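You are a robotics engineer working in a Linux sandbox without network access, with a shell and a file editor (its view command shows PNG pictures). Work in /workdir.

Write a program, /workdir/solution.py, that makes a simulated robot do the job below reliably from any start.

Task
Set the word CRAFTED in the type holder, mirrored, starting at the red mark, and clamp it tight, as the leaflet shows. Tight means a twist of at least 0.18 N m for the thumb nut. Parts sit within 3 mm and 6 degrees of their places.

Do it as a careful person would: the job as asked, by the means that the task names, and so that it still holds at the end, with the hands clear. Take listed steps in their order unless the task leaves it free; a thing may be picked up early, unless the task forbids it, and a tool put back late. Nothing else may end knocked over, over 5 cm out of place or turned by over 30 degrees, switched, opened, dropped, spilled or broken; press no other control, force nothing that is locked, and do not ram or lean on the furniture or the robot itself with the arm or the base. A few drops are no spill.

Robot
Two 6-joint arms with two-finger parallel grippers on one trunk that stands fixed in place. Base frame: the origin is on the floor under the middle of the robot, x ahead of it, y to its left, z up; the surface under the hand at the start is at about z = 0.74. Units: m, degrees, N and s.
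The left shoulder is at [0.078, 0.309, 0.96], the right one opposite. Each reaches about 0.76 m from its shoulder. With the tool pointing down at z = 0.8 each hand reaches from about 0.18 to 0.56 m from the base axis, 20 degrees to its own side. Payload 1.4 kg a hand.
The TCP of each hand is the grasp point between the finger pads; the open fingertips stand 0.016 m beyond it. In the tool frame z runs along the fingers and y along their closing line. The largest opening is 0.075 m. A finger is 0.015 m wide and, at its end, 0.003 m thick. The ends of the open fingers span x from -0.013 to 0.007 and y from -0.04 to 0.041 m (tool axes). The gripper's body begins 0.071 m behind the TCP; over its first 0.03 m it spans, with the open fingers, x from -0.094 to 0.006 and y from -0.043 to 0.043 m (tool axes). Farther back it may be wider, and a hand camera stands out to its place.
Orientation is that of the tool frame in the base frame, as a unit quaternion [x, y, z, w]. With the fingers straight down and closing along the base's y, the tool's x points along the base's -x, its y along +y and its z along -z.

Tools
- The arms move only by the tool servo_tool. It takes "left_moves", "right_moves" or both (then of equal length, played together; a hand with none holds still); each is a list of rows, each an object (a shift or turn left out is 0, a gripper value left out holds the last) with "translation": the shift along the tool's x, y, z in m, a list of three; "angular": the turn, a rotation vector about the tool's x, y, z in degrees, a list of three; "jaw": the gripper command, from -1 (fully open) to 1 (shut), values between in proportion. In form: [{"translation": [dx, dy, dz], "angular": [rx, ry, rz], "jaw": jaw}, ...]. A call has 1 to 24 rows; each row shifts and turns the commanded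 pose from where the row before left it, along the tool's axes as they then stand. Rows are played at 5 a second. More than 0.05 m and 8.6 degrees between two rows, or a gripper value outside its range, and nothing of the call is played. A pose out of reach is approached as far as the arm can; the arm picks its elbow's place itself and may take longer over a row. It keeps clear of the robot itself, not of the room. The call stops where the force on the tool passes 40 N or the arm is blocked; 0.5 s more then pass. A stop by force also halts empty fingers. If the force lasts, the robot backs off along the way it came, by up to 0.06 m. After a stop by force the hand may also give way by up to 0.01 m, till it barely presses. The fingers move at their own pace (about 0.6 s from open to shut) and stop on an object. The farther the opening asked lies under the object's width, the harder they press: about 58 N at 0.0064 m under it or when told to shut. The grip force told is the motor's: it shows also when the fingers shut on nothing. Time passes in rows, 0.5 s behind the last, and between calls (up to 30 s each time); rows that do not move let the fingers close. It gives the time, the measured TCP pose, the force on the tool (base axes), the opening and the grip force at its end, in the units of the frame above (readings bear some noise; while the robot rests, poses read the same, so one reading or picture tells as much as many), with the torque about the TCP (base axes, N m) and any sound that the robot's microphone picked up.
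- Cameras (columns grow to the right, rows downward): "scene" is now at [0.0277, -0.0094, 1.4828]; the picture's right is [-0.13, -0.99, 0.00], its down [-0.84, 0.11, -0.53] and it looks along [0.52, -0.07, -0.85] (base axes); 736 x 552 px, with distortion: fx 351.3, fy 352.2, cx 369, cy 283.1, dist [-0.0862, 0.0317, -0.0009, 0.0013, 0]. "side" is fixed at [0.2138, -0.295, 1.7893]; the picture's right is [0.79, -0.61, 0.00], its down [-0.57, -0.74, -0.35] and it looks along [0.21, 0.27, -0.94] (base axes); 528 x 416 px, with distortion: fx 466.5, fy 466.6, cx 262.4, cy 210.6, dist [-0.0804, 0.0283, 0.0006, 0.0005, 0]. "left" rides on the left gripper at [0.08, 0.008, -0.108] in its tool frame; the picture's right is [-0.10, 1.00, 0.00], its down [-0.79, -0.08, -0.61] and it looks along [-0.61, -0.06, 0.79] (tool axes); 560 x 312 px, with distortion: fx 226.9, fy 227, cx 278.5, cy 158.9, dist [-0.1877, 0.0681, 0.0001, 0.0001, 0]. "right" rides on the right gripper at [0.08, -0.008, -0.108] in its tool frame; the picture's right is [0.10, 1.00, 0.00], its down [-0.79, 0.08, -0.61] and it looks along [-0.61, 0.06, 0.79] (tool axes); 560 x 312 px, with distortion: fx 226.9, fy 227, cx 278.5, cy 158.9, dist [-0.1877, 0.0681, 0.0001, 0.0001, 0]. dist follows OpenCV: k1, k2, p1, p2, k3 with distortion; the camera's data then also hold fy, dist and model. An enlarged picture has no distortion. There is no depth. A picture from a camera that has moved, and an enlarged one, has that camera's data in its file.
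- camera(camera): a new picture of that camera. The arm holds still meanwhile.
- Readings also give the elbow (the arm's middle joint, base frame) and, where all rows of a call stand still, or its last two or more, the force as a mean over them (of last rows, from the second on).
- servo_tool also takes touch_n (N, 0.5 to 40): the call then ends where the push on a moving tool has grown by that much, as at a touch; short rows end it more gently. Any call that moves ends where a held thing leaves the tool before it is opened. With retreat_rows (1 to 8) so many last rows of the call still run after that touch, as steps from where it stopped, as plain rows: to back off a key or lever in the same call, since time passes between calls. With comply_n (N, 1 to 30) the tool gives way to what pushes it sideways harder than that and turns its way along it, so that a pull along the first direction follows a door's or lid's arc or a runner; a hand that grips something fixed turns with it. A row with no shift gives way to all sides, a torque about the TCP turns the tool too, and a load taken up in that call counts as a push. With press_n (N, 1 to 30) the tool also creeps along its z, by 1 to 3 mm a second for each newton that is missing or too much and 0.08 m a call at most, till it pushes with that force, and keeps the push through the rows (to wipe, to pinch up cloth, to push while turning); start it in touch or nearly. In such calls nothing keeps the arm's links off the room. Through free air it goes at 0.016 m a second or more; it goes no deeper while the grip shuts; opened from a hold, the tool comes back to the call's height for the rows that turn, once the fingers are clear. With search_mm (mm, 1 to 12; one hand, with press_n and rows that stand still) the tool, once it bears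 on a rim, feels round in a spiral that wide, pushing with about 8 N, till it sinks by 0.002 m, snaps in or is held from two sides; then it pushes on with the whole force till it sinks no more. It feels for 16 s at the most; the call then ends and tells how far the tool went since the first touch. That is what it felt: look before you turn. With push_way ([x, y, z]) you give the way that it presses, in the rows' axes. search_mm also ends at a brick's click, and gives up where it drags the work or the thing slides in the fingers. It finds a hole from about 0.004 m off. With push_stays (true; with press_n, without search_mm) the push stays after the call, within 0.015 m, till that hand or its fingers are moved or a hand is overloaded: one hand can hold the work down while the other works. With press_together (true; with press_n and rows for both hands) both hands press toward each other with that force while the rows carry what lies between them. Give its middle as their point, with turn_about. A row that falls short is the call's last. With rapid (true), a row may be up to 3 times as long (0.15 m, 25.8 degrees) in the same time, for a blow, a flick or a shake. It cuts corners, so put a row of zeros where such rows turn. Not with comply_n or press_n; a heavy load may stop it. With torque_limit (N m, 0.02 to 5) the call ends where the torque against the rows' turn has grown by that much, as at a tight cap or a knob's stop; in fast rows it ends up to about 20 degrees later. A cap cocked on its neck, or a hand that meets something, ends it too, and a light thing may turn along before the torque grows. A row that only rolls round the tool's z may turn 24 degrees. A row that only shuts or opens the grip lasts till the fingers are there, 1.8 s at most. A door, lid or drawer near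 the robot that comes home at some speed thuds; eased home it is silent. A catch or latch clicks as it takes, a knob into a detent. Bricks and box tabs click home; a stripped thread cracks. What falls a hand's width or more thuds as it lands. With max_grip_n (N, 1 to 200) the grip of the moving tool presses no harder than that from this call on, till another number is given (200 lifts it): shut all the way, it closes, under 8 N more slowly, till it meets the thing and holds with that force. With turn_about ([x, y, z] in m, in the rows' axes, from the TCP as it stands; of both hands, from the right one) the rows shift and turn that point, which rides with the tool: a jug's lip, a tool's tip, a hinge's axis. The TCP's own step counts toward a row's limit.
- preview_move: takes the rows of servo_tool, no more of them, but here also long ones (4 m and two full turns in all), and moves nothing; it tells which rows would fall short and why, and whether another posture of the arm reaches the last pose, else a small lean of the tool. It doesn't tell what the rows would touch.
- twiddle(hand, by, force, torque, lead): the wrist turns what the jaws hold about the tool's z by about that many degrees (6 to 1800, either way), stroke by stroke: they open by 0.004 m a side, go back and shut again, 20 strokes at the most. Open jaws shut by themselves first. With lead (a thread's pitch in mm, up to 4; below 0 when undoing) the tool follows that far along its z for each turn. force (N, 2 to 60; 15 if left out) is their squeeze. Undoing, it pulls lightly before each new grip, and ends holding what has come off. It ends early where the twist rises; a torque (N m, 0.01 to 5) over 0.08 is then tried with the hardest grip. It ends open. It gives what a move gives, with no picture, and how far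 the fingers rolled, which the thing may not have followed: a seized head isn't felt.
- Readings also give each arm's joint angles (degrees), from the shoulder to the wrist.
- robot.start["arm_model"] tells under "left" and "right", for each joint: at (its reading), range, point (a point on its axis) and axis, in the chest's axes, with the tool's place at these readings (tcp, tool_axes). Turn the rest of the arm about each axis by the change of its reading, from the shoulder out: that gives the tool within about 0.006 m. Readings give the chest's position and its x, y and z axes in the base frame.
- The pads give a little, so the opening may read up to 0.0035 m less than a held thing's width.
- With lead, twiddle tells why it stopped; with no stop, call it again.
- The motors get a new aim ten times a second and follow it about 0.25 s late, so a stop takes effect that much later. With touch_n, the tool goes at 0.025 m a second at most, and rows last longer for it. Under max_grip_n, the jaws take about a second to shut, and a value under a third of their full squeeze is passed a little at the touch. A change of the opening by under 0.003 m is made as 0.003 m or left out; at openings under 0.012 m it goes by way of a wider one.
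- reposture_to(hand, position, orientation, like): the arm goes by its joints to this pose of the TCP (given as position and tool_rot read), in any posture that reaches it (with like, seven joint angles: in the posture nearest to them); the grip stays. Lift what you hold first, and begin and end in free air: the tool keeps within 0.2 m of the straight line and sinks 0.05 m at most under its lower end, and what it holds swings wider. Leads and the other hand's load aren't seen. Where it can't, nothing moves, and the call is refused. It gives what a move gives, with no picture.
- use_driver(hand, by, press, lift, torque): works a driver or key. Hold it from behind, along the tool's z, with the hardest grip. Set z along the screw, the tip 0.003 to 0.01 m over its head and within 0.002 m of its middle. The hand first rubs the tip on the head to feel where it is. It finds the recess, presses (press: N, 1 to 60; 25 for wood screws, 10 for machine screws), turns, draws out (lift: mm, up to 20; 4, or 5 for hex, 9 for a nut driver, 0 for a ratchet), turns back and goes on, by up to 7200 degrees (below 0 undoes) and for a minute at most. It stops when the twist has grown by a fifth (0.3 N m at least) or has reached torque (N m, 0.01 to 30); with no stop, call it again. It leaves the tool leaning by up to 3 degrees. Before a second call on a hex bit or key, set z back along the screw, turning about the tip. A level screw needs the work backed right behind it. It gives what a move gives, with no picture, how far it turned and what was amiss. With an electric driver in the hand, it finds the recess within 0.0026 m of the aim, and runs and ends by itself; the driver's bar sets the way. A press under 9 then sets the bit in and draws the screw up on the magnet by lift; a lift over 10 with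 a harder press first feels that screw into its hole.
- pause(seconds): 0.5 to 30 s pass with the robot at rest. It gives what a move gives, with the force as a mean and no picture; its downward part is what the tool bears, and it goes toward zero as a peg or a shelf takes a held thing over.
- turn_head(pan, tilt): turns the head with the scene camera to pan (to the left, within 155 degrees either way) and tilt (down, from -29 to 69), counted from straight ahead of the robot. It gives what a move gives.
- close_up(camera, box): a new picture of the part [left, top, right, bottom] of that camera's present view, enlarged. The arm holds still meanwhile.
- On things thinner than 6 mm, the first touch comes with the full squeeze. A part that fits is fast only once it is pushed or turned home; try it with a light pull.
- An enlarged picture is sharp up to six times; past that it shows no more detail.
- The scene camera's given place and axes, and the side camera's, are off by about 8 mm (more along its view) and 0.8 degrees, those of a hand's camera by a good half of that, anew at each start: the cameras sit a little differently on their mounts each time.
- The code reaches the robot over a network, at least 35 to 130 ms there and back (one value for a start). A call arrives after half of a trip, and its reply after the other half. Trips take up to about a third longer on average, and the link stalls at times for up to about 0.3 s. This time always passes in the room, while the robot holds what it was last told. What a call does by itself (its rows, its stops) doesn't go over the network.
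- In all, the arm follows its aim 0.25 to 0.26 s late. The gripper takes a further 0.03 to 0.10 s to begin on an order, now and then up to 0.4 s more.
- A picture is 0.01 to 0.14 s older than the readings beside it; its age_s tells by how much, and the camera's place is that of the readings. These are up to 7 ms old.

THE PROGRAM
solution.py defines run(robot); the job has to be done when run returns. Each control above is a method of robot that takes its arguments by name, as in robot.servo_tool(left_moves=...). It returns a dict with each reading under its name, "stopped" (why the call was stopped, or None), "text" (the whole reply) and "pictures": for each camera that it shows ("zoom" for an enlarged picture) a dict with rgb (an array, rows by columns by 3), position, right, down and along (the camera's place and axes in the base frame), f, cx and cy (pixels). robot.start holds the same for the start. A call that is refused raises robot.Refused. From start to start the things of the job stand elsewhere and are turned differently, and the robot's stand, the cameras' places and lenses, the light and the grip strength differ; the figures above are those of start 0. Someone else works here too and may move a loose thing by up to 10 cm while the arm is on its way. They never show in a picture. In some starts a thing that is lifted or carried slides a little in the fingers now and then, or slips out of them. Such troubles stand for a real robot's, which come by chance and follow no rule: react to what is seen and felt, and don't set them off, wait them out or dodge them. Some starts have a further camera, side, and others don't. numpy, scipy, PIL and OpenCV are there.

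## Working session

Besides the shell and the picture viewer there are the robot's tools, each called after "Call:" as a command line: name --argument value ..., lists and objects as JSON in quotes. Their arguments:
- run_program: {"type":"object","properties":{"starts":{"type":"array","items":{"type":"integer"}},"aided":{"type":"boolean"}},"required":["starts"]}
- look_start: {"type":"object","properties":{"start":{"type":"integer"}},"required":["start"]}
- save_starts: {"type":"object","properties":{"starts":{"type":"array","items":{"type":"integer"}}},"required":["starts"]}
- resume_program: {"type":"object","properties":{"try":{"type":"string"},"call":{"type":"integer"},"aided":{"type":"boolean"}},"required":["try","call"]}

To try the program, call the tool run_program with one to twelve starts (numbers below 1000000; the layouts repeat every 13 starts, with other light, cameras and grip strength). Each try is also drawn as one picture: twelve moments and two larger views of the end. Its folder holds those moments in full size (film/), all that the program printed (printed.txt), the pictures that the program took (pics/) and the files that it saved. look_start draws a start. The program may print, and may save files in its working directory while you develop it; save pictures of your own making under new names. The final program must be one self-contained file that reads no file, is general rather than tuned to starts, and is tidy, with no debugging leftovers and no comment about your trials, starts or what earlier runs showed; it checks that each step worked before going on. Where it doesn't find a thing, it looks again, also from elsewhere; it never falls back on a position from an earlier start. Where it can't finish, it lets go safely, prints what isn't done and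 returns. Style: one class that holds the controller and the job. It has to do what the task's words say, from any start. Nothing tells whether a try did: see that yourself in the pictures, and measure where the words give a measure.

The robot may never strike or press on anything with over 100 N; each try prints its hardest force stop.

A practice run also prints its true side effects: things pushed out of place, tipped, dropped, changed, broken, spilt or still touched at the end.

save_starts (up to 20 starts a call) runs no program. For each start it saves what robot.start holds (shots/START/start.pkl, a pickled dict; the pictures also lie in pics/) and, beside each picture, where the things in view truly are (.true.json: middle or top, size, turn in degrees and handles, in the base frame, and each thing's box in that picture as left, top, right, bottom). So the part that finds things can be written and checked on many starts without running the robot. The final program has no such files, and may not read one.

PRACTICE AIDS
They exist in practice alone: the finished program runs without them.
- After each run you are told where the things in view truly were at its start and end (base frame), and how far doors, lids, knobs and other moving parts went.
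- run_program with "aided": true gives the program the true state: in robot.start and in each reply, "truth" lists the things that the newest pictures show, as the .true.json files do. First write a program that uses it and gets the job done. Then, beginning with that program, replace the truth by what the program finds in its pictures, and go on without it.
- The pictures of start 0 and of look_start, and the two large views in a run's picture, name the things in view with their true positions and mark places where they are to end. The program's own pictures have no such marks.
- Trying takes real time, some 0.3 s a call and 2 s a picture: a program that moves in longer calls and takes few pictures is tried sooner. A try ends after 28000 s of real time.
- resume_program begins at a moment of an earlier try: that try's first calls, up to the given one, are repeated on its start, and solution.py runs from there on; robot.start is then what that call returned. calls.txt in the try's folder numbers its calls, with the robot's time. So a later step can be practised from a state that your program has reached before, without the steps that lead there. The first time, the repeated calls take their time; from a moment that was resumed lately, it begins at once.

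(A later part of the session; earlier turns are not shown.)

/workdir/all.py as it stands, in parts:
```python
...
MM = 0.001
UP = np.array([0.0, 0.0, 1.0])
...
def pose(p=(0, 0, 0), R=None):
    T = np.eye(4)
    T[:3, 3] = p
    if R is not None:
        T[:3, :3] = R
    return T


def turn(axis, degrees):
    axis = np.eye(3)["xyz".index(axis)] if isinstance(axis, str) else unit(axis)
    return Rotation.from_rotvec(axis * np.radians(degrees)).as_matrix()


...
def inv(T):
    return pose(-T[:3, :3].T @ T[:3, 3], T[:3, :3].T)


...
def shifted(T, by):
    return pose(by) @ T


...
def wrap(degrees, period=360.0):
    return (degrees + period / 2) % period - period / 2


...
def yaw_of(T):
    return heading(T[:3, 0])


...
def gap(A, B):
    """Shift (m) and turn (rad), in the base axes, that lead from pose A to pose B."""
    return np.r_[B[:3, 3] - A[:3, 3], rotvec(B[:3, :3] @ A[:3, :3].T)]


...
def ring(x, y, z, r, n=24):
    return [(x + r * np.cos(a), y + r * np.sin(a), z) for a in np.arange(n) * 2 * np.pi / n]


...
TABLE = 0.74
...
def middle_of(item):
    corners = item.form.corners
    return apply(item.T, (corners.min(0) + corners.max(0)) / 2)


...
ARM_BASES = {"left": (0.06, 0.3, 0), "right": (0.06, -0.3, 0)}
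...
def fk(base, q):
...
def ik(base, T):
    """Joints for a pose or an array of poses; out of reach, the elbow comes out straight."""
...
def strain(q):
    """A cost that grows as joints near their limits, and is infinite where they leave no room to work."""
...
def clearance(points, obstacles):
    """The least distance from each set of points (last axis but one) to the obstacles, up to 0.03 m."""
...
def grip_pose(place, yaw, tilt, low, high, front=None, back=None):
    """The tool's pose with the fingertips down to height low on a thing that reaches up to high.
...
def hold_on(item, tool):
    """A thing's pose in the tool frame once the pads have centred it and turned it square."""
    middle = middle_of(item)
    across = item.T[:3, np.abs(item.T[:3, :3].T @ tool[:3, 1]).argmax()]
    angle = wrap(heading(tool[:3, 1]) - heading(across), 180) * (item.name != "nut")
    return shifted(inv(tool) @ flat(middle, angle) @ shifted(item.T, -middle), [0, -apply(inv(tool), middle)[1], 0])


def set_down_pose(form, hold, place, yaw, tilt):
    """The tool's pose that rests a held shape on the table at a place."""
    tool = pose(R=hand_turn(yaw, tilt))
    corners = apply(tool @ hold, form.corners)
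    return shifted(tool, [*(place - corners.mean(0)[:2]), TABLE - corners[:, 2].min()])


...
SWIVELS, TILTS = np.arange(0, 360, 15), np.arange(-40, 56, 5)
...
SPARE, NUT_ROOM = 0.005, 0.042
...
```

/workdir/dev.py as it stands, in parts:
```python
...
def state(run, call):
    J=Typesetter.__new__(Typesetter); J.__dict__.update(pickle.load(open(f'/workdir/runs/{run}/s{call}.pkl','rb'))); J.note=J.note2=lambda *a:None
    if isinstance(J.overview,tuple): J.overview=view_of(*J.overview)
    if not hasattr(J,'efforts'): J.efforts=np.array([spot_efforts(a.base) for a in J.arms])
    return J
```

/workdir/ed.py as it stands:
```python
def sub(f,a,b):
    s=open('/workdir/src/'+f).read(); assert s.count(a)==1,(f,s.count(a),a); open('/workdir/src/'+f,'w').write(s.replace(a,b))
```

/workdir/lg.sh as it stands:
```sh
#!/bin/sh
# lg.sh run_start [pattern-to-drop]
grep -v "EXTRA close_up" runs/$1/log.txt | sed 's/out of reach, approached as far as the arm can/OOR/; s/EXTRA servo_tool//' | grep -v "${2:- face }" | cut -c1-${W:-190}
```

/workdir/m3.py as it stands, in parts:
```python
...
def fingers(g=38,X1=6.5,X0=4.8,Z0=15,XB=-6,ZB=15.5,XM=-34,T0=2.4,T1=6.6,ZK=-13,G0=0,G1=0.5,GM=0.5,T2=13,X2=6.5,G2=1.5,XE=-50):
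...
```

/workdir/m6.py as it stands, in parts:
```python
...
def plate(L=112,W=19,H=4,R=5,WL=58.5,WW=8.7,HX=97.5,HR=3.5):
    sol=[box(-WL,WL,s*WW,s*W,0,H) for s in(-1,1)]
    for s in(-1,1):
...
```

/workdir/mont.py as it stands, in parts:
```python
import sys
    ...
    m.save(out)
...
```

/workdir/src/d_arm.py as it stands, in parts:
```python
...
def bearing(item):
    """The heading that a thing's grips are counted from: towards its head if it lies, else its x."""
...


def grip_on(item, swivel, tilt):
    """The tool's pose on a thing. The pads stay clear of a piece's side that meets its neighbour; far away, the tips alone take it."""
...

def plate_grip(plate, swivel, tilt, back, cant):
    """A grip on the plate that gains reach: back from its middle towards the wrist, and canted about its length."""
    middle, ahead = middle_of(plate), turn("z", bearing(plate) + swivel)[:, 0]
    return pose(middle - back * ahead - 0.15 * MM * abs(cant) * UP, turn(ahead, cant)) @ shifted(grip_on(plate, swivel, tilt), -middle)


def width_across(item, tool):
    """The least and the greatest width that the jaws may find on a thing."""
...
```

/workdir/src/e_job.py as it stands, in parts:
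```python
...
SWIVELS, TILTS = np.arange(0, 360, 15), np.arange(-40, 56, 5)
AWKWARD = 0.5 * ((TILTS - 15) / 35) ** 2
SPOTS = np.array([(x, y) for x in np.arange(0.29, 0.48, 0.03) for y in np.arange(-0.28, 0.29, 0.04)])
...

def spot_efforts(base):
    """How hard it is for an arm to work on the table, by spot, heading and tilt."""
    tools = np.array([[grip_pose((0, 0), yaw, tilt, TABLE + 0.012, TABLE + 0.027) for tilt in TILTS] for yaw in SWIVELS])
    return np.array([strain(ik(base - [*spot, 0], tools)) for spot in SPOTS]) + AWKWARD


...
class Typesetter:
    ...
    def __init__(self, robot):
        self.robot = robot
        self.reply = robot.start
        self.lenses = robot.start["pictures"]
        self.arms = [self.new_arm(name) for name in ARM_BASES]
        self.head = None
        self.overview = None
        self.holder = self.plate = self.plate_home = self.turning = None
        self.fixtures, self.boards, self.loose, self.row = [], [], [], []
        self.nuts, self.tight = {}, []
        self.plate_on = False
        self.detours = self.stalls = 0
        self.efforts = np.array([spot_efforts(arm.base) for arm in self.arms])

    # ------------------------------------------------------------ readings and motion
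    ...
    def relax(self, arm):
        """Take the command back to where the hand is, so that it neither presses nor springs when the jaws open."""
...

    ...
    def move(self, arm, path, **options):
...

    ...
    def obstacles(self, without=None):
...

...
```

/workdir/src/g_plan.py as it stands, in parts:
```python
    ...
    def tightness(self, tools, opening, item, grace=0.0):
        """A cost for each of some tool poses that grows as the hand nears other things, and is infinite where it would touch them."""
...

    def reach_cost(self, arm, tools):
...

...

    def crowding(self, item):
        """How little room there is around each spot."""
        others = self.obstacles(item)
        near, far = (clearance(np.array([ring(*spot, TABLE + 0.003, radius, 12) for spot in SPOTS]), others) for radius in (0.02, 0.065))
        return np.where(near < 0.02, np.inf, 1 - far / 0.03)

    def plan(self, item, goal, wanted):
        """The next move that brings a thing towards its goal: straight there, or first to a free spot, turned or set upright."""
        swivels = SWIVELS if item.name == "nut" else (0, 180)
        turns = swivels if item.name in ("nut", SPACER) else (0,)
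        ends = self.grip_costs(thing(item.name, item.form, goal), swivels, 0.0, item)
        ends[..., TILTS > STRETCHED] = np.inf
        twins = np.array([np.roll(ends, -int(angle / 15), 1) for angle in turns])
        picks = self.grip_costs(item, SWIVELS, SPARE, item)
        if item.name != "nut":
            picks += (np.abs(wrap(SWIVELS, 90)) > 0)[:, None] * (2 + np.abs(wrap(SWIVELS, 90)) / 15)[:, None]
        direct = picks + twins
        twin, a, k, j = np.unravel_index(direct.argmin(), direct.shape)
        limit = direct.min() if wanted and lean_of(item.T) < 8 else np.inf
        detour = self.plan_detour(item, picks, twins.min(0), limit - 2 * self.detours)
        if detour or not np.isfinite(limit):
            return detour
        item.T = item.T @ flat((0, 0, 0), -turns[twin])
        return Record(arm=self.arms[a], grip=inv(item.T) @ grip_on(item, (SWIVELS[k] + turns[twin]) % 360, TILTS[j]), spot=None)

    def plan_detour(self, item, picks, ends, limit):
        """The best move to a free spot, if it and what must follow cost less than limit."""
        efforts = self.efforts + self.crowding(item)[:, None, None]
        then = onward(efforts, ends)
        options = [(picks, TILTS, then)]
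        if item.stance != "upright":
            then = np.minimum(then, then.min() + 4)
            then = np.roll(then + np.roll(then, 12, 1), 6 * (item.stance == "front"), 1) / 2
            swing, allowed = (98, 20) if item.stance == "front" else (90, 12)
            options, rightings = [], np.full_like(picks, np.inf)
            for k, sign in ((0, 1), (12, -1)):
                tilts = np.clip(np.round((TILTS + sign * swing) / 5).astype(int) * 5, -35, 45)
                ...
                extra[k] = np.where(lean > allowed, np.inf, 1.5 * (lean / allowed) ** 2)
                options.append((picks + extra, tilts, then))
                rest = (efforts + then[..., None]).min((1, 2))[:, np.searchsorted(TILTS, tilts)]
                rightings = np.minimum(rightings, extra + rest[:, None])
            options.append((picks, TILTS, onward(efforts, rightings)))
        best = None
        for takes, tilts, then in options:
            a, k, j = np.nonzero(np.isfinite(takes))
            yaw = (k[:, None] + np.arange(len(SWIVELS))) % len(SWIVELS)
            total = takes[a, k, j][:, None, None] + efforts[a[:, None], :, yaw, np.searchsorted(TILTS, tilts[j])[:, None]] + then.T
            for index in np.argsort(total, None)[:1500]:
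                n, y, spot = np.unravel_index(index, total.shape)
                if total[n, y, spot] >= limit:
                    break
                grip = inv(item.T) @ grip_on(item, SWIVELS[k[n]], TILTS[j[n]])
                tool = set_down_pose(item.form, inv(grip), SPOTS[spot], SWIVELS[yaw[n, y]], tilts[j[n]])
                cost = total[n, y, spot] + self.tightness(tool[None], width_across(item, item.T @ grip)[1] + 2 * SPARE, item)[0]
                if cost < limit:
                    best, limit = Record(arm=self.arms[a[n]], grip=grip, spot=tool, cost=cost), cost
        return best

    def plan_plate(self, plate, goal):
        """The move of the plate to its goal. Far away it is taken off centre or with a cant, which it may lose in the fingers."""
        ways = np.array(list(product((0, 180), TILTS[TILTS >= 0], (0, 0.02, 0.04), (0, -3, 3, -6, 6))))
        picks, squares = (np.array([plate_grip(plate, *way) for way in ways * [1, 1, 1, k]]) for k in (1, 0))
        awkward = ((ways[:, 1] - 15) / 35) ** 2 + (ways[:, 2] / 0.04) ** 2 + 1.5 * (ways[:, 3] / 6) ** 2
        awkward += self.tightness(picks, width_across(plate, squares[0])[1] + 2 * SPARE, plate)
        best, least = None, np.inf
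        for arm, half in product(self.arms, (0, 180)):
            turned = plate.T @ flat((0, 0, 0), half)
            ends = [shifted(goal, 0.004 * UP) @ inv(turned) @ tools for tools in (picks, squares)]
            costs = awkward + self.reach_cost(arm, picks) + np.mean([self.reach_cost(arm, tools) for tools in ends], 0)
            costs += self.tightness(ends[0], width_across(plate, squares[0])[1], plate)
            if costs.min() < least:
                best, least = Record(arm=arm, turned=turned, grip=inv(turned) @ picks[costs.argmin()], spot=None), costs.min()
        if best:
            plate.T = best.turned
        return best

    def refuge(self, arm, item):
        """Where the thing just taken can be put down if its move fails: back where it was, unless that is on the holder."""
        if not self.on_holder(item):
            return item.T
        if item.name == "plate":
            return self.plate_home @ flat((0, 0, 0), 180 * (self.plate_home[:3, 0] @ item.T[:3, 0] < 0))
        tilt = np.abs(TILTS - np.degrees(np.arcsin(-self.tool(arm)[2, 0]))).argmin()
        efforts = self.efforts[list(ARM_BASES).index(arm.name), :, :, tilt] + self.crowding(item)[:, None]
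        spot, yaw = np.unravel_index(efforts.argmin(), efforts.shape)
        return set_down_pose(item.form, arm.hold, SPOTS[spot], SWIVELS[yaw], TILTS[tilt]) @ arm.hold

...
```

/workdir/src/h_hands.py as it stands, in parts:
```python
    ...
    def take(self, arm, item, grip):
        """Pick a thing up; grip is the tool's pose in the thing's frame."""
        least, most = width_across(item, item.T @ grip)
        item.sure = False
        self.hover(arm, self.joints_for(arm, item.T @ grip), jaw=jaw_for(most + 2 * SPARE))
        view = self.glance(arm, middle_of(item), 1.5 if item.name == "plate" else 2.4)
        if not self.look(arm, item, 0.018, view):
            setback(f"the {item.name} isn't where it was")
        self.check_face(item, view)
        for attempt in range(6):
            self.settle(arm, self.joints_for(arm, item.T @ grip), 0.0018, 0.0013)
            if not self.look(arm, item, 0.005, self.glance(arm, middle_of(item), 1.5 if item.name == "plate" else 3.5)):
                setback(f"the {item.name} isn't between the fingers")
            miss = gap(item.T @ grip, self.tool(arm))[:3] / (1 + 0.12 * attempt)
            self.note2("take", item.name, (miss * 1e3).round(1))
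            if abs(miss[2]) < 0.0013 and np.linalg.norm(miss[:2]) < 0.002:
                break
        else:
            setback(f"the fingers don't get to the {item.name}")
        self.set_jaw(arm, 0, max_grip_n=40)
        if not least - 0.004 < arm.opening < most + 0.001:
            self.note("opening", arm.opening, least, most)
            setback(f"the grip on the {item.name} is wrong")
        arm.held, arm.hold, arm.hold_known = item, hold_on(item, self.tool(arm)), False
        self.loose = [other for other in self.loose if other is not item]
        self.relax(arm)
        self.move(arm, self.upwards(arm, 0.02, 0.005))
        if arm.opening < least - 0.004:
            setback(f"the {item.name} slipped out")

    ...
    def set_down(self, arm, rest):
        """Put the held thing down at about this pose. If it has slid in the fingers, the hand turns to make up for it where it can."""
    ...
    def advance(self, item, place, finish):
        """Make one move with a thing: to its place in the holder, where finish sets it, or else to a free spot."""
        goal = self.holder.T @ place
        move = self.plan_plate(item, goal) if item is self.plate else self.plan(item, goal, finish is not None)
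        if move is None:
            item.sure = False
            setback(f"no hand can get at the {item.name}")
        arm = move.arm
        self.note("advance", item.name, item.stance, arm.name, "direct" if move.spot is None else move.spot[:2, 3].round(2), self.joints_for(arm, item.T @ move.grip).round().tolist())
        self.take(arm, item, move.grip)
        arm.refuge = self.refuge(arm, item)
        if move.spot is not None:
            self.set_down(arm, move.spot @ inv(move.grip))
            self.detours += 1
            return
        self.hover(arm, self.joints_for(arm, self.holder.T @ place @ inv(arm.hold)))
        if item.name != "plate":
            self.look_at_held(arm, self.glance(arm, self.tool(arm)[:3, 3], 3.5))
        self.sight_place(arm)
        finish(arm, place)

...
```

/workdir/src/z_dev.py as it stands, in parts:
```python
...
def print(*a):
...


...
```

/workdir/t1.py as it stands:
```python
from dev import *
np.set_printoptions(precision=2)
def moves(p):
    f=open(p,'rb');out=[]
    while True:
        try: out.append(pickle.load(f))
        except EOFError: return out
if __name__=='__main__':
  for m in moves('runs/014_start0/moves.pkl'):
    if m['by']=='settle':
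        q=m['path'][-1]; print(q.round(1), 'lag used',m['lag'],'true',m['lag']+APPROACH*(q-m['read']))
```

```bash
cd /workdir; python3 - <<'E'
from ed import sub
sub('d_arm.py','''def plate_grip(plate, swivel, tilt, back, cant):
    """A grip on the plate that gains reach: back from its middle towards the wrist, and canted about its length."""
    middle, ahead = middle_of(plate), turn("z", bearing(plate) + swivel)[:, 0]
    return pose(middle - back * ahead - 0.15 * MM * abs(cant) * UP, turn(ahead, cant)) @ shifted(grip_on(plate, swivel, tilt), -middle)
''','''def plate_grip(plate, swivel, tilt, cant):
    """The tool's pose on the plate, canted about its length to gain reach."""
    middle = middle_of(plate)
    return pose(middle - 0.15 * MM * abs(cant) * UP, turn(plate.T[:3, 0], cant)) @ shifted(grip_on(plate, swivel, tilt), -middle)
''')
sub('g_plan.py','''        """The move of the plate to its goal. Far away it is taken off centre or with a cant, which it may lose in the fingers."""
        ways = np.array(list(product((0, 180), TILTS[TILTS >= 0], (0, 0.02, 0.04), (0, -3, 3, -6, 6))))
        picks, squares = (np.array([plate_grip(plate, *way) for way in ways * [1, 1, 1, k]]) for k in (1, 0))
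        awkward = ((ways[:, 1] - 15) / 35) ** 2 + (ways[:, 2] / 0.04) ** 2 + 1.5 * (ways[:, 3] / 6) ** 2
        awkward += self.tightness(picks, width_across(plate, squares[0])[1] + 2 * SPARE, plate)
''','''        """The move of the plate to its goal. Far away it is taken with a cant, which it may lose in the fingers."""
        ways = np.array(list(product((0, 180), TILTS[TILTS >= 0], (0, -3, 3, -6, 6))))
        picks, squares = (np.array([plate_grip(plate, *way) for way in ways * [1, 1, k]]) for k in (1, 0))
        width = width_across(plate, squares[0])[1]
        awkward = ((ways[:, 1] - 15) / 35) ** 2 + (ways[:, 2] / 6) ** 2 + self.tightness(picks, width + 2 * SPARE, plate)
''')
sub('g_plan.py','''self.tightness(ends[0], width_across(plate, squares[0])[1], plate)''','''self.tightness(ends[0], width, plate)''')
E
python3 t13.py; for s in 1 2 3; do W=170 ./lg.sh 025_start$s "stops so far\| face \|line_up\|lowered\|OOR\| row " | head -46 | tail -$([ $s = 1 ] && echo 0 || echo 46); done
```

```text
4 592 0 right grip at [ 3.  -0.  13.5] tilt 15 cant 0 [ -8.  66.  50.  61. -14.  93.] [ 27.  53.  73.  46.  16. -70.] 0.3
5 598 0 right grip at [ 2.9  0.  13.6] tilt 15 cant 0 [ -9.  62.  57.  53. -17.  81.] [ 22.  51.  75.  42.  12. -63.] 0.3
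7 603 0 right grip at [ 2.9  0.  13.5] tilt 15 cant 0 [ -6.  65.  52.  61. -13.  88.] [ 25.  60.  60.  52.  16. -62.] 0.3
8 499 0 right grip at [ 5.4 -0.6 12.1] tilt 35 cant -3 [  -3.   75.   36.   74.   36. -102.] [ 29.  68.  48.  43.  28. -55.] 0.3
8 499 -0.012 right grip at [ 6.  -1.1 11.1] tilt 40 cant -6 [  -4.   79.   29.   76.   41. -105.] [ 27.  66.  55.  33.  31. -56.] 0.3
8 -0.024 None
9 423 0 right grip at [ 5.4 -0.  12.7] tilt 35 cant 0 [ -2.  70.  44.  67.  35. -94.] [ 28.  68.  47.  43.  29. -52.] 0.4
9 423 -0.012 right grip at [ 5.9 -0.5 11.7] tilt 40 cant -3 [ -4.  72.  42.  65.  40. -96.] [ 27.  66.  54.  33.  32. -53.] 0.3
9 423 -0.024 right grip at [ 5.9 -1.1 11.2] tilt 40 cant -6 [ -4.  72.  43.  62.  41. -96.] [ 27.  66.  54.  31.  31. -54.] 0.4
10 509 0 right grip at [ 3.6  0.  13.4] tilt 20 cant 0 [-14.  66.  49.  56. -18.  76.] [ 14.  45.  87.  39.  21. -75.] 0.3
11 439 0 right grip at [ 2.9  0.  13.5] tilt 15 cant 0 [ -4.  63.  55.  58. -12.  84.] [ 27.  50.  77.  44.  17. -71.] 0.4
12 458 0 right grip at [ 3.5  0.  13.3] tilt 20 cant 0 [ -4.  66.  51.  60. -19.  86.] [ 23.  56.  68.  48.  19. -59.] 0.4
[6 t7] EXTRA camera {'taken': ''}
[12 t7] survey 14 [('brass', 's', 0.72), ('F', 'u', 0.93)]
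[38 t50] advance C upright left direct [9.0, 56.0, 68.0, 62.0, -24.0, 105.0]
[43 t61] take C [-0.6 -0.7 -1. ]
[48 t68] held C ok 0.82 [ 1.1  0.   1.8  0.   0.9 -0.2]
[67 t91] survey 13 [('brass', 's', 0.75), ('F', 'u', 0.92)]
[67 t91] advance R upright left [ 0.29 -0.16] [2.0, 68.0, 55.0, 16.0, -19.0, 23.0]
[72 t106] take R [1.1 3.9 1. ]
[74 t110] take R [-1.3  0.8  0.7]
[93 t138] survey 13 [('F', 'u', 0.92), ('brass', 's', 0.72)]
[93 t138] advance R upright left [0.32 0.12] [-61.0, 66.0, 50.0, 59.0, -18.0, 76.0]
[96 t148] look l R FAIL 0.14 274 item [0. 0. 0. 0. 0. 0.] tool [0. 0. 0. 0. 0. 0.]
Looking again, as the R isn't where it was.
[104 t157] survey 13 [('F', 'u', 0.92), ('brass', 's', 0.72)]
[104 t157] advance R upright left [ 0.29 -0.08] [-55.0, 49.0, 84.0, 41.0, -28.0, 79.0]
[110 t173] take R [ 1.5  1.7 -0.9]
[112 t177] take R [-0.3 -0.9 -0.5]
[130 t198] survey 13 [('F', 'u', 0.92), ('brass', 's', 0.72)]
[130 t198] advance R upright left [0.35 0.08] [-58.0, 47.0, 85.0, 42.0, -13.0, 64.0]
[136 t213] take R [3.1 0.3 0.1]
[138 t217] take R [-0.5  1.3  0.1]
[155 t240] survey 13 [('F', 'u', 0.92), ('brass', 's', 0.72)]
[155 t240] advance R upright right direct [51.0, 50.0, 83.0, 29.0, -1.0, 4.0]
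[160 t254] take R [ 1.6 -2.1  0.3]
[164 t265] take R [-0.7  0.4 -1.1]
[191 t313] survey 12 [('F', 'u', 0.92), ('brass', 's', 0.72)]
[193 t318] advance brass side left [ 0.32 -0.15] [-12.0, 30.0, 121.0, 17.0, -5.0, 27.0]
[198 t332] take brass [-1.2  1.8  1.3]
[200 t336] take brass [ 0.6  0.1 -1.1]
[205 t344] held brass ok 0.74 [ 2.3 -0.3 -1.6 -0.4  0.   0.4]
[218 t361] survey 12 [('brass', 's', 0.75), ('F', 'u', 0.93)]
[220 t368] advance brass side left [0.33 0.05] [-57.0, 46.0, 107.0, -21.0, -13.0, 14.0]
Looking again, as it found no way there; nothing moved.
Looking again, as it found no way there; nothing moved.
Looking again, as it found no way there; nothing moved.
Looking again, as it found no way there; nothing moved.
Looking again, as it found no way there; nothing moved.
Looking again, as it found no way there; nothing moved.
Looking again, as it found no way there; nothing moved.
Looking again, as it found no way there; nothing moved.
Looking again, as it found no way there; nothing moved.
Looking again, as it found no way there; nothing moved.
Not done: set the A, set the F, set the T, set the E, set the D, set the spacer, put the plate on, put a nut on, put a nut on, tighten a nut, tighten a nut, tighten a nut
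[253 t393] end c(51,1,25) r(35,2,25)
[6 t8] EXTRA camera {'taken': ''}
[14 t8] survey 14 [('brass', 'f', 0.79)]
[42 t52] advance brass front left [ 0.29 -0.11] [-12.0, 56.0, 72.0, 49.0, -7.0, 76.0]
[47 t67] take brass [2.1 0.1 1.2]
[49 t72] take brass [-0.4  0.2 -2. ]
[52 t79] take brass [0.1 0.5 0.8]
[73 t104] survey 14 [('brass', 'f', 0.74)]
[76 t115] advance brass front left [0.35 0.04] [-49.0, 41.0, 114.0, -10.0, -42.0, 45.0]
[80 t128] take brass [3.6 2.2 0.5]
[82 t132] take brass [-0.6 -3.9 -0.3]
[84 t136] take brass [-0.4 -0.1 -0.5]
[100 t160] survey 14 []
[100 t160] advance C upright right direct [51.0, 48.0, 84.0, 43.0, 15.0, -82.0]
[105 t173] take C [3.1 0.8 1.1]
[107 t177] take C [-0.5  0.5  0.1]
[126 t204] survey 13 []
[126 t204] advance R upright left [ 0.37 -0.28] [-16.0, 77.0, 42.0, 4.0, -1.0, -0.0]
[131 t216] take R [-0.4  4.2  1.1]
[134 t224] take R [0.3 0.8 0.3]
[139 t232] held R ok 0.8 [-2.3  0.6  2.1 -0.2 -1.2  1.9]
[155 t273] survey 13 [('brass', 's', 0.75)]
[157 t278] advance brass side left [0.3  0.16] [-47.0, 70.0, 53.0, 26.0, -44.0, 51.0]
[166 t296] take brass [45.6 38.5 25.3]
[173 t301] take brass [40.4 34.4 22.3]
[180 t306] take brass [36.3 30.7 19.7]
[187 t310] take brass [32.9 27.9 17.8]
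[194 t315] take brass [30.1 25.6 16.1]
[201 t320] take brass [27.6 23.6 14.7]
Looking again, as the fingers don't get to the brass.
Looking again, as it found no way there; nothing moved.
Looking again, as it found no way there; nothing moved.
Looking again, as it found no way there; nothing moved.
Looking again, as it found no way there; nothing moved.
Looking again, as it found no way there; nothing moved.
Looking again, as it found no way there; nothing moved.
Looking again, as it found no way there; nothing moved.
Looking again, as it found no way there; nothing moved.
Looking again, as it found no way there; nothing moved.
Not done: set the R, set the A, set the F, set the T, set the E, set the D, set the spacer, put the plate on, put a nut on, put a nut on, tighten a nut, tighten a nut, ti
[229 t331] end c(51,-0,25)
```

```bash
cd /workdir; ls runs/025_start3/v01[3-5]*; sed -n '135,150p' runs/025_start3/calls.txt; python3 - <<'E'
from t1 import *
ms=moves('runs/025_start3/moves.pkl')
for i,m in enumerate(ms):
    if m['held']=='R' or (i and ms[i-1]['held']=='R'):
        q=m['path'][-1];base=np.array([0.06,0.3 if m['arm']=='left' else -0.3,0.96])
        print(i,m['arm'][0],m['by'][:8],len(m['path']),q.round(1),'lag',m['lag'].round(1),'miss',(m['read']-q).round(1),(gap(fk(base,q),fk(base,m['read']))[:3]*1e3).round(1), (fk(base,m['read'])[:3,3]*1e3).round(1))
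E
python3 mont.py pics/m.png 3 1 runs/025_start3/v0134_look_R.jpg runs/025_start3/v0139_held_R.jpg runs/025_start3/v0155_survey.jpg
```

```text
runs/025_start3/v0131_look_R.jpg
runs/025_start3/v0134_look_R.jpg
runs/025_start3/v0139_held_R.jpg
runs/025_start3/v0155_survey.jpg
runs/025_start3/v0159_look_brass.jpg
135 225.6 s servo_tool
136 226.3 s servo_tool
137 228.4 s servo_tool
138 232.5 s servo_tool
139 232.6 s close_up
140 236.4 s servo_tool
141 240.8 s servo_tool
142 245.3 s servo_tool
143 249.9 s servo_tool
144 254.4 s servo_tool
145 259.0 s servo_tool
146 260.7 s servo_tool
147 261.9 s servo_tool
148 263.2 s servo_tool
149 265.0 s servo_tool
150 267.0 s servo_tool
50 l take 5 [-15.1  73.2  46.8   2.4  -0.2   0.7] lag [0.4 1.8 0.5 1.3 1.2 0.9] miss [ 0.1  0.8 -0.2  0.8 -0.1 -0. ] [ -3.3   2.1 -10.2] [726.8 121.1 789.3]
51 l travel 17 [-71.   82.9  14.3  55.5  49.9 -57.9] lag [0.4 1.8 0.5 1.3 1.2 0.9] miss [-0.7 -0.8  8.3 -1.8 -1.4  0.8] [-15.2  12.8 -37.5] [ 340.  -228.9  787.4]
52 l settle 15 [-70.9  87.4  14.3  52.1  49.4 -58.1] lag [0.4 1.8 0.5 1.3 1.2 0.9] miss [-0.3 -1.7  5.1 -1.3  2.8  0.7] [-0.1 10.2 -4.5] [ 354.8 -231.3  777.1]
53 l settle 18 [-70.9  87.4  14.3  52.1  49.4 -58.1] lag [ 0.3  2.4 -0.9  0.9  0.3  0.7] miss [-0.3 -2.9  7.6 -1.9  3.4  0.7] [ 0.7 14.4 -5.1] [ 355.6 -227.1  776.5]
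54 l settle 18 [-70.9  87.4  14.3  52.1  49.4 -58.1] lag [ 0.2  2.8 -0.9  0.2 -0.2  0.5] miss [-0.4 -1.6  5.3 -0.   4.1  0.8] [ 0.2 17.1 -6.4] [ 355.1 -224.4  775.2]
55 l settle 18 [-70.9  87.4  14.3  52.1  49.4 -58.1] lag [ 0.1  2.8 -0.9  0.2 -0.2  0.2] miss [-0.  -1.3  4.3  0.4  3.   0.1] [ 1.6 15.6 -6. ] [ 356.5 -225.9  775.6]
56 l settle 18 [-70.9  87.4  14.3  52.1  49.4 -58.1] lag [ 0.1  2.8 -0.9  0.4 -0.2  0.2] miss [-0.1 -0.7  3.3  0.3  2.8 -0.1] [ 1.1 12.8 -6.4] [ 356.  -228.7  775.2]
57 l settle 18 [-70.9  87.4  14.3  52.1  49.4 -58.1] lag [ 0.   2.8 -0.9  0.4 -0.2  0.2] miss [-0.1 -2.5  7.5 -2.   3.9  0.4] [ 3.  15.9 -6.7] [ 357.9 -225.6  774.9]
58 l lower 6 [-70.9  89.2  20.   50.2  49.4 -58.1] lag [-0.   2.8 -0.9 -0.1 -0.2  0.1] miss [-0.3 -3.2 -0.   0.5  4.7  0.6] [ 9.5 -3.5 39.5] [ 357.7 -225.5  773.7]
59 l let_go 6 [-71.2  82.7  20.   53.6  54.1 -57.4] lag [-0.   2.8 -0.9 -0.1 -0.2  0.1] miss [-0.   2.  -2.2  2.2  0.6  0.1] [-0.7  6.2 -8.7] [ 357.  -219.3  795. ]
```

View /workdir/pics/m.png

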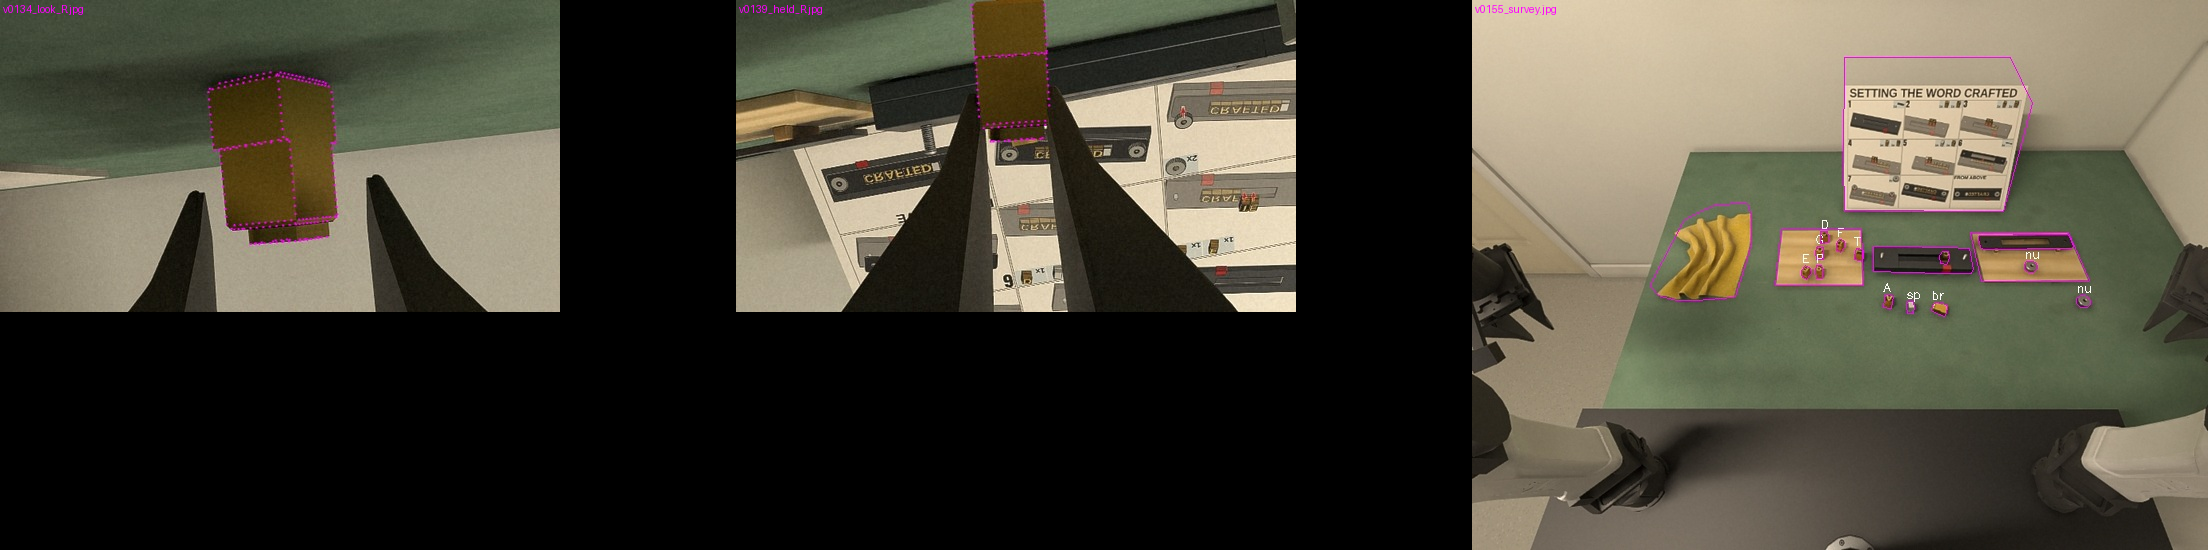

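```bash
cd /workdir; python3 - <<'E'
from ed import sub
sub('e_job.py','''def spot_efforts(base):
    """How hard it is for an arm to work on the table, by spot, heading and tilt."""
    tools = np.array([[grip_pose((0, 0), yaw, tilt, TABLE + 0.012, TABLE + 0.027) for tilt in TILTS] for yaw in SWIVELS])
    return np.array([strain(ik(base - [*spot, 0], tools)) for spot in SPOTS]) + AWKWARD
''','''@cache
def spot_tools():
    """The tool's poses on a piece that stands on the table, by spot, heading and tilt."""
    tools = np.array([[grip_pose((0, 0), yaw, tilt, TABLE + 0.012, TABLE + 0.027) for tilt in TILTS] for yaw in SWIVELS])
    return np.array([shifted(tools, [*spot, 0]) for spot in SPOTS])
''')
sub('e_job.py','''        self.efforts = np.array([spot_efforts(arm.base) for arm in self.arms])
''','')
sub('g_plan.py','''    def crowding(self, item):
        """How little room there is around each spot."""
        others = self.obstacles(item)
        near, far = (clearance(np.array([ring(*spot, TABLE + 0.003, radius, 12) for spot in SPOTS]), others) for radius in (0.02, 0.065))
        return np.where(near < 0.02, np.inf, 1 - far / 0.03)
''','''    def spot_costs(self, arm, item):
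        """How hard it is for an arm to work on a thing on the table, by spot, heading and tilt."""
        others = self.obstacles(item)
        near, far = (clearance(np.array([ring(*spot, TABLE + 0.003, radius, 12) for spot in SPOTS]), others) for radius in (0.02, 0.065))
        return self.reach_cost(arm, spot_tools()) + AWKWARD + np.where(near < 0.02, np.inf, 1 - far / 0.03)[:, None, None]
''')
sub('g_plan.py','''        efforts = self.efforts + self.crowding(item)[:, None, None]
''','''        efforts = np.array([self.spot_costs(arm, item) for arm in self.arms])
''')
sub('g_plan.py','''        efforts = self.efforts[list(ARM_BASES).index(arm.name), :, :, tilt] + self.crowding(item)[:, None]
''','''        efforts = self.spot_costs(arm, item)[..., tilt]
''')
sub('g_plan.py','''            yaw = (k[:, None] + np.arange(len(SWIVELS))) % len(SWIVELS)
''','''            squared = k if item.name == "nut" else (k + 3) // 6 * 6
            yaw = (squared[:, None] + np.arange(len(SWIVELS))) % len(SWIVELS)
''')
sub('g_plan.py','''                grip = inv(item.T) @ grip_on(item, SWIVELS[k[n]], TILTS[j[n]])
                tool = set_down_pose(item.form, inv(grip), SPOTS[spot], SWIVELS[yaw[n, y]], tilts[j[n]])
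                cost = total[n, y, spot] + self.tightness(tool[None], width_across(item, item.T @ grip)[1] + 2 * SPARE, item)[0]
                if cost < limit:
                    best, limit = Record(arm=self.arms[a[n]], grip=grip, spot=tool, cost=cost), cost
''','''                pick = grip_on(item, SWIVELS[k[n]], TILTS[j[n]])
                hold = hold_on(item, pick)
                tool = set_down_pose(item.form, hold, SPOTS[spot], SWIVELS[yaw[n, y]], tilts[j[n]])
                cost = total[n, y, spot] + self.tightness(tool[None], width_across(item, pick)[1] + 2 * SPARE, item)[0]
                if cost < limit:
                    best, limit = Record(arm=self.arms[a[n]], grip=inv(item.T) @ pick, rest=tool @ hold), cost
''')
sub('g_plan.py','''TILTS[j]), spot=None)''','''TILTS[j]), rest=None)''')
sub('g_plan.py','''picks[costs.argmin()], spot=None)''','''picks[costs.argmin()], rest=None)''')
sub('g_plan.py','''            picks += (np.abs(wrap(SWIVELS, 90)) > 0)[:, None] * (2 + np.abs(wrap(SWIVELS, 90)) / 15)[:, None]
''','''            picks += np.array([0, 3, 4, np.inf])[np.abs(wrap(SWIVELS, 90)).astype(int) // 15, None]
''')
sub('h_hands.py','''"direct" if move.spot is None else move.spot[:2, 3].round(2)''','''"direct" if move.rest is None else (move.rest[:2, 3].round(2), round(yaw_of(move.rest)))''')
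sub('h_hands.py','''        if move.spot is not None:
            self.set_down(arm, move.spot @ inv(move.grip))''','''        if move.rest is not None:
            self.set_down(arm, move.rest)''')
sub('h_hands.py','''        self.loose = [other for other in self.loose if other is not item]
        self.relax(arm)''','''        item.T = self.tool(arm) @ arm.hold
        self.loose = [other for other in self.loose if other is not item]
        self.relax(arm)''')
E
sed -i '/spot_efforts/d' dev.py; sed -i 's/    return J$/    J.__dict__.setdefault("turning",None)\n    return J/' dev.py
for s in 4 5 6 7 8 9 11 12; do echo "== $s"; W=150 ./lg.sh 025_start$s "stops so far\| face \|OOR" | grep -B4 "Looking again" | grep -v "^--" | grep -v "survey\| row \|stroke\|tight\|no way\|didn't follow\|get at the plate"; done
```

```text
== 4
[108 t184] advance R upright right direct [50.0, 35.0, 106.0, 33.0, 15.0, -83.0]
[112 t194] take R [0.6 0.6 0.3]
[146 t263] lowered -0.0004
[159 t284] advance A upright right direct [43.0, 58.0, 63.0, 57.0, -8.0, 100.0]
[169 t310] advance A upright right direct [43.0, 59.0, 62.0, 57.0, -8.0, 100.0]
[180 t335] advance A upright right direct [43.0, 58.0, 63.0, 57.0, -8.0, 101.0]
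[192 t361] advance A upright right direct [43.0, 58.0, 63.0, 57.0, -8.0, 100.0]
[202 t387] advance A upright right direct [43.0, 59.0, 63.0, 57.0, -8.0, 100.0]
[214 t414] advance A upright right direct [41.0, 58.0, 65.0, 55.0, -4.0, 100.0]
[261 t517] advance F upright right direct [20.0, 71.0, 44.0, 36.0, 34.0, -48.0]
[267 t533] take F [-0.5 -2.7 -0.3]
[271 t546] take F [ 1.5 -0.9  0.3]
Looking again, as the grip on the F is wrong.
[369 t730] advance E upright right direct [50.0, 61.0, 60.0, 30.0, 4.0, -5.0]
[375 t749] take E [ 3.9 -2.1  1.9]
[377 t752] take E [-0.4 -0.6  0.7]
[428 t866] take brass [3.9 0.9 2.9]
[433 t883] take brass [ 0.3 -0.1 -0.6]
[455 t936] advance brass side right [0.34 0.05] [47.0, 33.0, 138.0, -43.0, 11.0, -7.0]
[465 t963] advance brass side right [0.34 0.05] [48.0, 33.0, 138.0, -43.0, 10.0, -6.0]
[634 t1360] stud -1 0.13 33.7
[634 t1360] advance nut upright right direct [7.0, 29.0, 122.0, 10.0, 3.0, -7.0]
[638 t1370] look r nut FAIL 0.21 247 item [0. 0. 0. 0. 0. 0.] tool [0. 0. 0. 0. 0. 0.]
Looking again, as the nut isn't between the fingers.
[889 t1840] twists 0.07 [0.06, 0.05, 0.03, 0.03, 0.01, 0.04, 0.04, 0.06, 0.03, 0.07, 0.05, 0.06, 0.01, 0.02, 0.05, 0.03, -0.01, 0.05, 0.03, 0.04, 0.02
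[921 t1891] twists 0.06 [0.03, 0.04, 0.07, 0.01, 0.06, 0.06, 0.06, 0.06, 0.05, 0.05, 0.05, 0.02, 0.02, 0.06, 0.04, 0.05, 0.03, 0.05, 0.05, 0.07, 0.04,
== 5
[39 t50] advance C upright left [ 0.32 -0.16] [-14.0, 61.0, 58.0, 45.0, -1.0, -2.0]
[45 t64] take C [1.5 3.5 0. ]
[52 t85] take C [2.1 0.  3.4]
[54 t89] take C [ 0.   0.2 -1.1]
Looking again, as the grip on the C is wrong.
[308 t551] take brass [ 0.9 -0.2 -1.9]
[312 t562] take brass [-0.5  0.5 -1.5]
[317 t577] take brass [0.1 0.5 1.1]
[333 t604] advance brass side left [ 0.32 -0.  ] [-19.0, 34.0, 114.0, 19.0, 8.0, -40.0]
[338 t620] take brass [1.3 0.9 1. ]
[355 t651] advance brass side right [ 0.34 -0.03] [36.0, 41.0, 109.0, 18.0, 48.0, -78.0]
[458 t874] advance D upright right direct [53.0, 47.0, 85.0, 44.0, -12.0, 101.0]
[464 t891] take D [ 3.9 -1.6 -0.3]
[466 t895] take D [-1.1 -0.6 -1.3]
[527 t1033] advance spacer upright right [ 0.35 -0.12] [-16.0, 73.0, 45.0, 13.0, 10.0, -9.0]
[534 t1052] look r spacer FAIL 0.4 232 item [0. 0. 0. 0. 0. 0.] tool [0. 0. 0. 0. 0. 0.]
Looking again, as the spacer isn't between the fingers.
[939 t1808] twists 0.06 [0.05, 0.02, 0.03, 0.07, 0.02, 0.05, 0.04, 0.05, 0.02, 0.06, 0.01, 0.05, 0.06, 0.04, 0.02, 0.04, 0.07, 0.06, 0.05, 0.04, 0.02,
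[943 t1815] look r holder ok 0.52 1180 item [-0.3 -0.2  0.   0.1  0.   0.1] tool [ 0.2  0.   0.  -0.2 -0.1 -0.1]
[1237 t2248] twists 0.06 [0.04, 0.0, 0.05, 0.05, 0.02, 0.01, 0.02, 0.0, 0.03, -0.01, -0.02, 0.01, 0.05, 0.04, 0.03, 0.0, 0.02, 0.0, 0.01, 0.06, 0.03]
[1241 t2255] look r holder ok 0.47 1029 item [-0.5 -0.2  0.1 -0.   0.  -0. ] tool [ 0.5  0.2 -0.3  0.2 -0.2  0.1]
[1243 t2263] look r holder ok 0.47 1022 item [ 0.6 -0.1 -0.1  0.  -0.   0.1] tool [-0.6  0.   0.3 -0.2  0.2 -0.1]
[1249 t2275] stud 1 0.65 25.8
[1249 t2275] stud -1 0.6 27.7
[1258 t2308] heights [27.7]
Looking again, as the grip on the nut is wrong.
== 6
[278 t492] advance brass side left [0.38 0.08] [-33.0, 20.0, 137.0, 20.0, -15.0, 86.0]
[283 t509] take brass [-1.   0.9  0.3]
[300 t536] advance brass side right [0.37 0.05] [39.0, 46.0, 105.0, -8.0, 37.0, -37.0]
[312 t564] advance brass side right [0.37 0.01] [39.0, 46.0, 105.0, -8.0, 37.0, -37.0]
[327 t594] advance brass side right [ 0.32 -0.25] [39.0, 46.0, 105.0, -8.0, 37.0, -38.0]
[339 t622] advance brass side right [0.34 0.01] [39.0, 46.0, 105.0, -8.0, 37.0, -37.0]
[351 t651] advance brass side right [0.37 0.01] [39.0, 46.0, 105.0, -8.0, 37.0, -37.0]
== 7
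[264 t492] held brass ok 0.75 [-1.8  0.   1.6  0.4  0.1  0.8]
[277 t514] advance brass front right [0.32 0.11] [41.0, 67.0, 69.0, 45.0, 43.0, 89.0]
[279 t525] look r brass FAIL 0.26 162 item [0. 0. 0. 0. 0. 0.] tool [0. 0. 0. 0. 0. 0.]
Looking again, as the brass isn't where it was.
[287 t542] advance brass front right [0.32 0.11] [41.0, 67.0, 68.0, 46.0, 42.0, 88.0]
[298 t569] advance brass front right [0.32 0.11] [41.0, 66.0, 70.0, 43.0, 42.0, 90.0]
[300 t580] look r brass ok 0.46 179 item [-0.3  2.4 -0.4  2.6 -1.6  2.2] tool [  1.7 -13.1   0.7  -1.1   0.4   0.1]
[311 t599] advance brass front right [0.32 0.11] [42.0, 68.0, 67.0, 43.0, 43.0, 91.0]
[313 t610] look r brass ok 0.52 162 item [  0.2 -18.5  -1.9  -6.7  -1.8   0.5] tool [0.1 0.  0.4 0.3 0.1 0. ]
[320 t620] look r brass FAIL 0.08 192 item [0. 0. 0. 0. 0. 0.] tool [0. 0. 0. 0. 0. 0.]
Looking again, as the brass isn't between the fingers.
[335 t649] advance brass front right [ 0.37 -0.01] [42.0, 68.0, 67.0, 44.0, 43.0, 90.0]
[337 t660] look r brass FAIL 0.31 105 item [0. 0. 0. 0. 0. 0.] tool [0. 0. 0. 0. 0. 0.]
Looking again, as the brass isn't where it was.
[913 t1762] look r holder ok 0.57 1135 item [-0.2  0.4  0.  -0.1 -0.1 -0.1] tool [-0.3 -0.3 -0.8  0.5  0.6 -0. ]
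[940 t1792] twists 0.07 [0.04, 0.06, -0.01, 0.06, 0.01, 0.06, 0.07, 0.05, 0.01, 0.05, 0.07, 0.08, 0.09, 0.03, 0.07, 0.05, 0.02, 0.08, 0.07, 0.02, 0.02
[1237 t2304] twists 0.09 [0.01, 0.02, 0.02, 0.05, 0.06, 0.0, 0.03, 0.02, 0.06, 0.03, 0.01, 0.05, 0.0, 0.04, 0.05, 0.01, 0.0]
[1263 t2336] twists 0.07 [0.05, 0.04, 0.01, 0.06, 0.07, 0.03, 0.04, 0.09, 0.07, 0.07, 0.03, 0.03, 0.05, 0.04, 0.05, 0.01, 0.05, 0.03]
== 8
[86 t155] advance brass side left [ 0.32 -0.  ] [-3.0, 71.0, 46.0, 33.0, 7.0, -8.0]
[94 t181] take brass [1.  1.2 0.8]
[113 t215] advance brass side right [0.34 0.01] [35.0, 38.0, 115.0, 9.0, 42.0, -64.0]
[167 t329] lowered -0.0008
[178 t346] advance R upright right direct [26.0, 68.0, 46.0, 48.0, 31.0, -58.0]
[188 t372] advance R upright right direct [26.0, 68.0, 47.0, 48.0, 31.0, -58.0]
[328 t679] advance T upright left direct [-17.0, 65.0, 51.0, 71.0, 26.0, -106.0]
[332 t686] take T [-0.4  3.3  0.2]
[334 t690] take T [ 1.4 -0.9 -0.9]
Looking again, as the grip on the T is wrong.
[488 t1033] line_up spacer [-0.3  0.5 15.5  0.3 -0.   0. ]
[489 t1037] lowered -0.0001
== 9
[733 t1325] twists 0.08 [0.0, 0.03, 0.01, 0.04, 0.01, 0.03, 0.04, 0.07, 0.02, 0.05, 0.06, 0.08, 0.05, 0.06, 0.02, 0.02, 0.06, 0.04, 0.03, 0.0, 0.02]
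[760 t1362] twists 0.07 [-0.02, 0.07, 0.03, 0.06, 0.08, 0.03, 0.06, 0.06, 0.05, 0.06, 0.05, 0.04, 0.05, 0.02, 0.09, 0.03, 0.03, 0.06, 0.04, 0.03, 0.01
[1039 t1798] twists 0.07 [0.01, 0.06, 0.03, 0.08, 0.03, 0.0, 0.04, 0.06, 0.03, 0.04, 0.05, 0.07, 0.01, 0.08, 0.08, 0.03, 0.02, 0.04, 0.03, 0.05]
[1043 t1806] look l holder ok 0.53 1194 item [-0.2  0.5 -0.1 -0.1 -0.   0.2] tool [-0.1 -0.3  0.3  0.4  0.2 -0.1]
[1094 t1891] stud 1 0.67 25.4
[1094 t1891] stud -1 0.65 25.5
[1104 t1922] heights [25.2]
Looking again, as the grip on the nut is wrong.
== 11
[52 t83] take brass [-0.1  0.  -0.5]
[75 t120] advance brass side right [0.33 0.03] [31.0, 49.0, 106.0, 18.0, 42.0, 91.0]
[77 t129] look r brass ok 0.52 187 item [-0.  -0.1  0.5  2.2  0.6  1.2] tool [ 0.1  1.1 -4.5 -0.7 -0.2 -0.1]
[800 t1520] twists 0.06 [0.04, 0.04, 0.04, 0.04, 0.05, 0.03, 0.04, 0.07, 0.04, 0.05, 0.03, 0.07, 0.04, 0.05, 0.1, 0.05, 0.06, 0.03, 0.05, 0.03, 0.07, 
[805 t1529] look r holder ok 0.55 1241 item [-0.  -0.3  0.   0.1  0.   0. ] tool [ 0.1  0.  -0.1 -0.4 -0.2  0. ]
[1055 t1895] twists 0.09 [0.03, 0.01, 0.04, -0.01, -0.04, 0.0, 0.04, 0.02, -0.02, 0.01, -0.01, 0.05, 0.03, 0.0, 0.04, 0.02, 0.05, 0.01, 0.01, 0.0, 0.0
[1088 t1932] twists 0.06 [0.07, 0.05, 0.05, 0.01, 0.05, 0.09, 0.07, 0.08, 0.05, 0.09, 0.05, 0.06, 0.07, 0.07, 0.05, 0.03, 0.07, 0.06, 0.03, 0.07, 0.06
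== 12
[804 t1528] twists 0.08 [0.03, 0.05, 0.01, 0.0, 0.05, 0.04, 0.01, 0.06, 0.04, 0.01, 0.04, 0.01, -0.01, 0.06, 0.02, 0.05, 0.03, 0.01, 0.05, 0.06, 0.01,
[808 t1535] look r holder ok 0.48 1231 item [-0.4  0.5 -0.   0.2  0.2  0.3] tool [ 1.2 -0.7  1.5 -0.9 -1.2 -0.1]
```

```bash
cd /workdir; for p in "4 271" "5 54" "8 334" "4 377" "5 466" "12 463"; do set -- $p; echo "start $1: $(sed -n "$2,$(($2+4))p" runs/025_start$1/calls.txt | tr '\n' ';')"; done; for p in "9 1104" "5 1258" "12 1169"; do set -- $p; echo "start $1: $(sed -n "$2,$(($2+5))p" runs/025_start$1/calls.txt | tr '\n' ';')"; done; W=150 ./lg.sh 025_start5 "stops so far\| face " | sed -n '8,20p';  python3 mont.py pics/m.png 3 1 runs/025_start4/v0271_look_F.jpg runs/025_start5/v0054_look_C.jpg runs/025_start8/v0334_look_T.jpg runs/025_start4/v063[68]_look_nut.jpg runs/025_start5/v0534_look_spacer.jpg runs/025_start7/v0279_look_brass.jpg runs/025_start7/v0300_look_brass.jpg runs/025_start7/v0337_look_brass.jpg
```

```text
start 4: 271 545.6 s close_up;272 547.1 s servo_tool;273 548.0 s servo_tool;274 549.4 s servo_tool;275 551.2 s servo_tool;
start 5: 54 88.9 s close_up;55 90.4 s servo_tool;56 91.1 s servo_tool;57 92.5 s servo_tool;58 94.2 s servo_tool;
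start 8: 334 692.9 s servo_tool;335 694.3 s servo_tool;336 696.1 s servo_tool;337 699.9 s servo_tool;338 700.7 s reposture_to;
start 4: 377 752.6 s close_up;378 754.3 s servo_tool;379 755.2 s servo_tool;380 756.8 s servo_tool;381 759.1 s servo_tool;
start 5: 466 894.6 s close_up;467 896.5 s servo_tool;468 897.2 s servo_tool;469 899.6 s servo_tool;470 900.3 s servo_tool;
start 12: 463 906.2 s close_up;464 907.9 s servo_tool;465 908.6 s servo_tool;466 910.2 s servo_tool;467 914.7 s servo_tool;
start 9: 1104 1921.8 s close_up;1105 1932.6 s servo_tool;1106 1933.9 s servo_tool;1107 1934.7 s servo_tool;1108 1936.0 s servo_tool;1109 1937.8 s servo_tool;
start 5: 1258 2308.6 s close_up;1259 2314.1 s servo_tool;1260 2315.5 s servo_tool;1261 2316.2 s servo_tool;1262 2317.6 s servo_tool;1263 2319.3 s servo_tool;
start 12: 1169 2125.9 s close_up;1170 2128.0 s servo_tool;1171 2129.4 s servo_tool;1172 2130.1 s servo_tool;1173 2130.9 s servo_tool;1174 2132.3 s servo_tool;
[66 t98] survey 14 [('brass', 's', 0.64)]
[66 t98] advance C upright left [0.32 0.12] [-14.0, 63.0, 55.0, 46.0, -1.0, -2.0]
[70 t109] take C [ 0.3  4.5 -1.8]
[74 t120] take C [-0.6  0.3  0.4]
[89 t142] survey 14 [('brass', 's', 0.64)]
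[89 t142] advance C upright right direct [61.0, 56.0, 69.0, 35.0, -3.0, 2.0]
[96 t159] take C [ 3.8 -2.6  1.3]
[98 t163] take C [-0.3 -0.4 -0.8]
[106 t174] line_up C [-1.2 -0.5 17.5  0.8 -0.2 -0.9]
[107 t177] lowered 0.0005
[117 t188] row C 0.82 0.0 -0.0
[118 t188] survey 13 [('brass', 's', 0.64), ('unknown', 'u', 0.0)]
[118 t188] advance R upright left [ 0.32 -0.24] [-8.0, 65.0, 56.0, 26.0, -18.0, 25.0]
```

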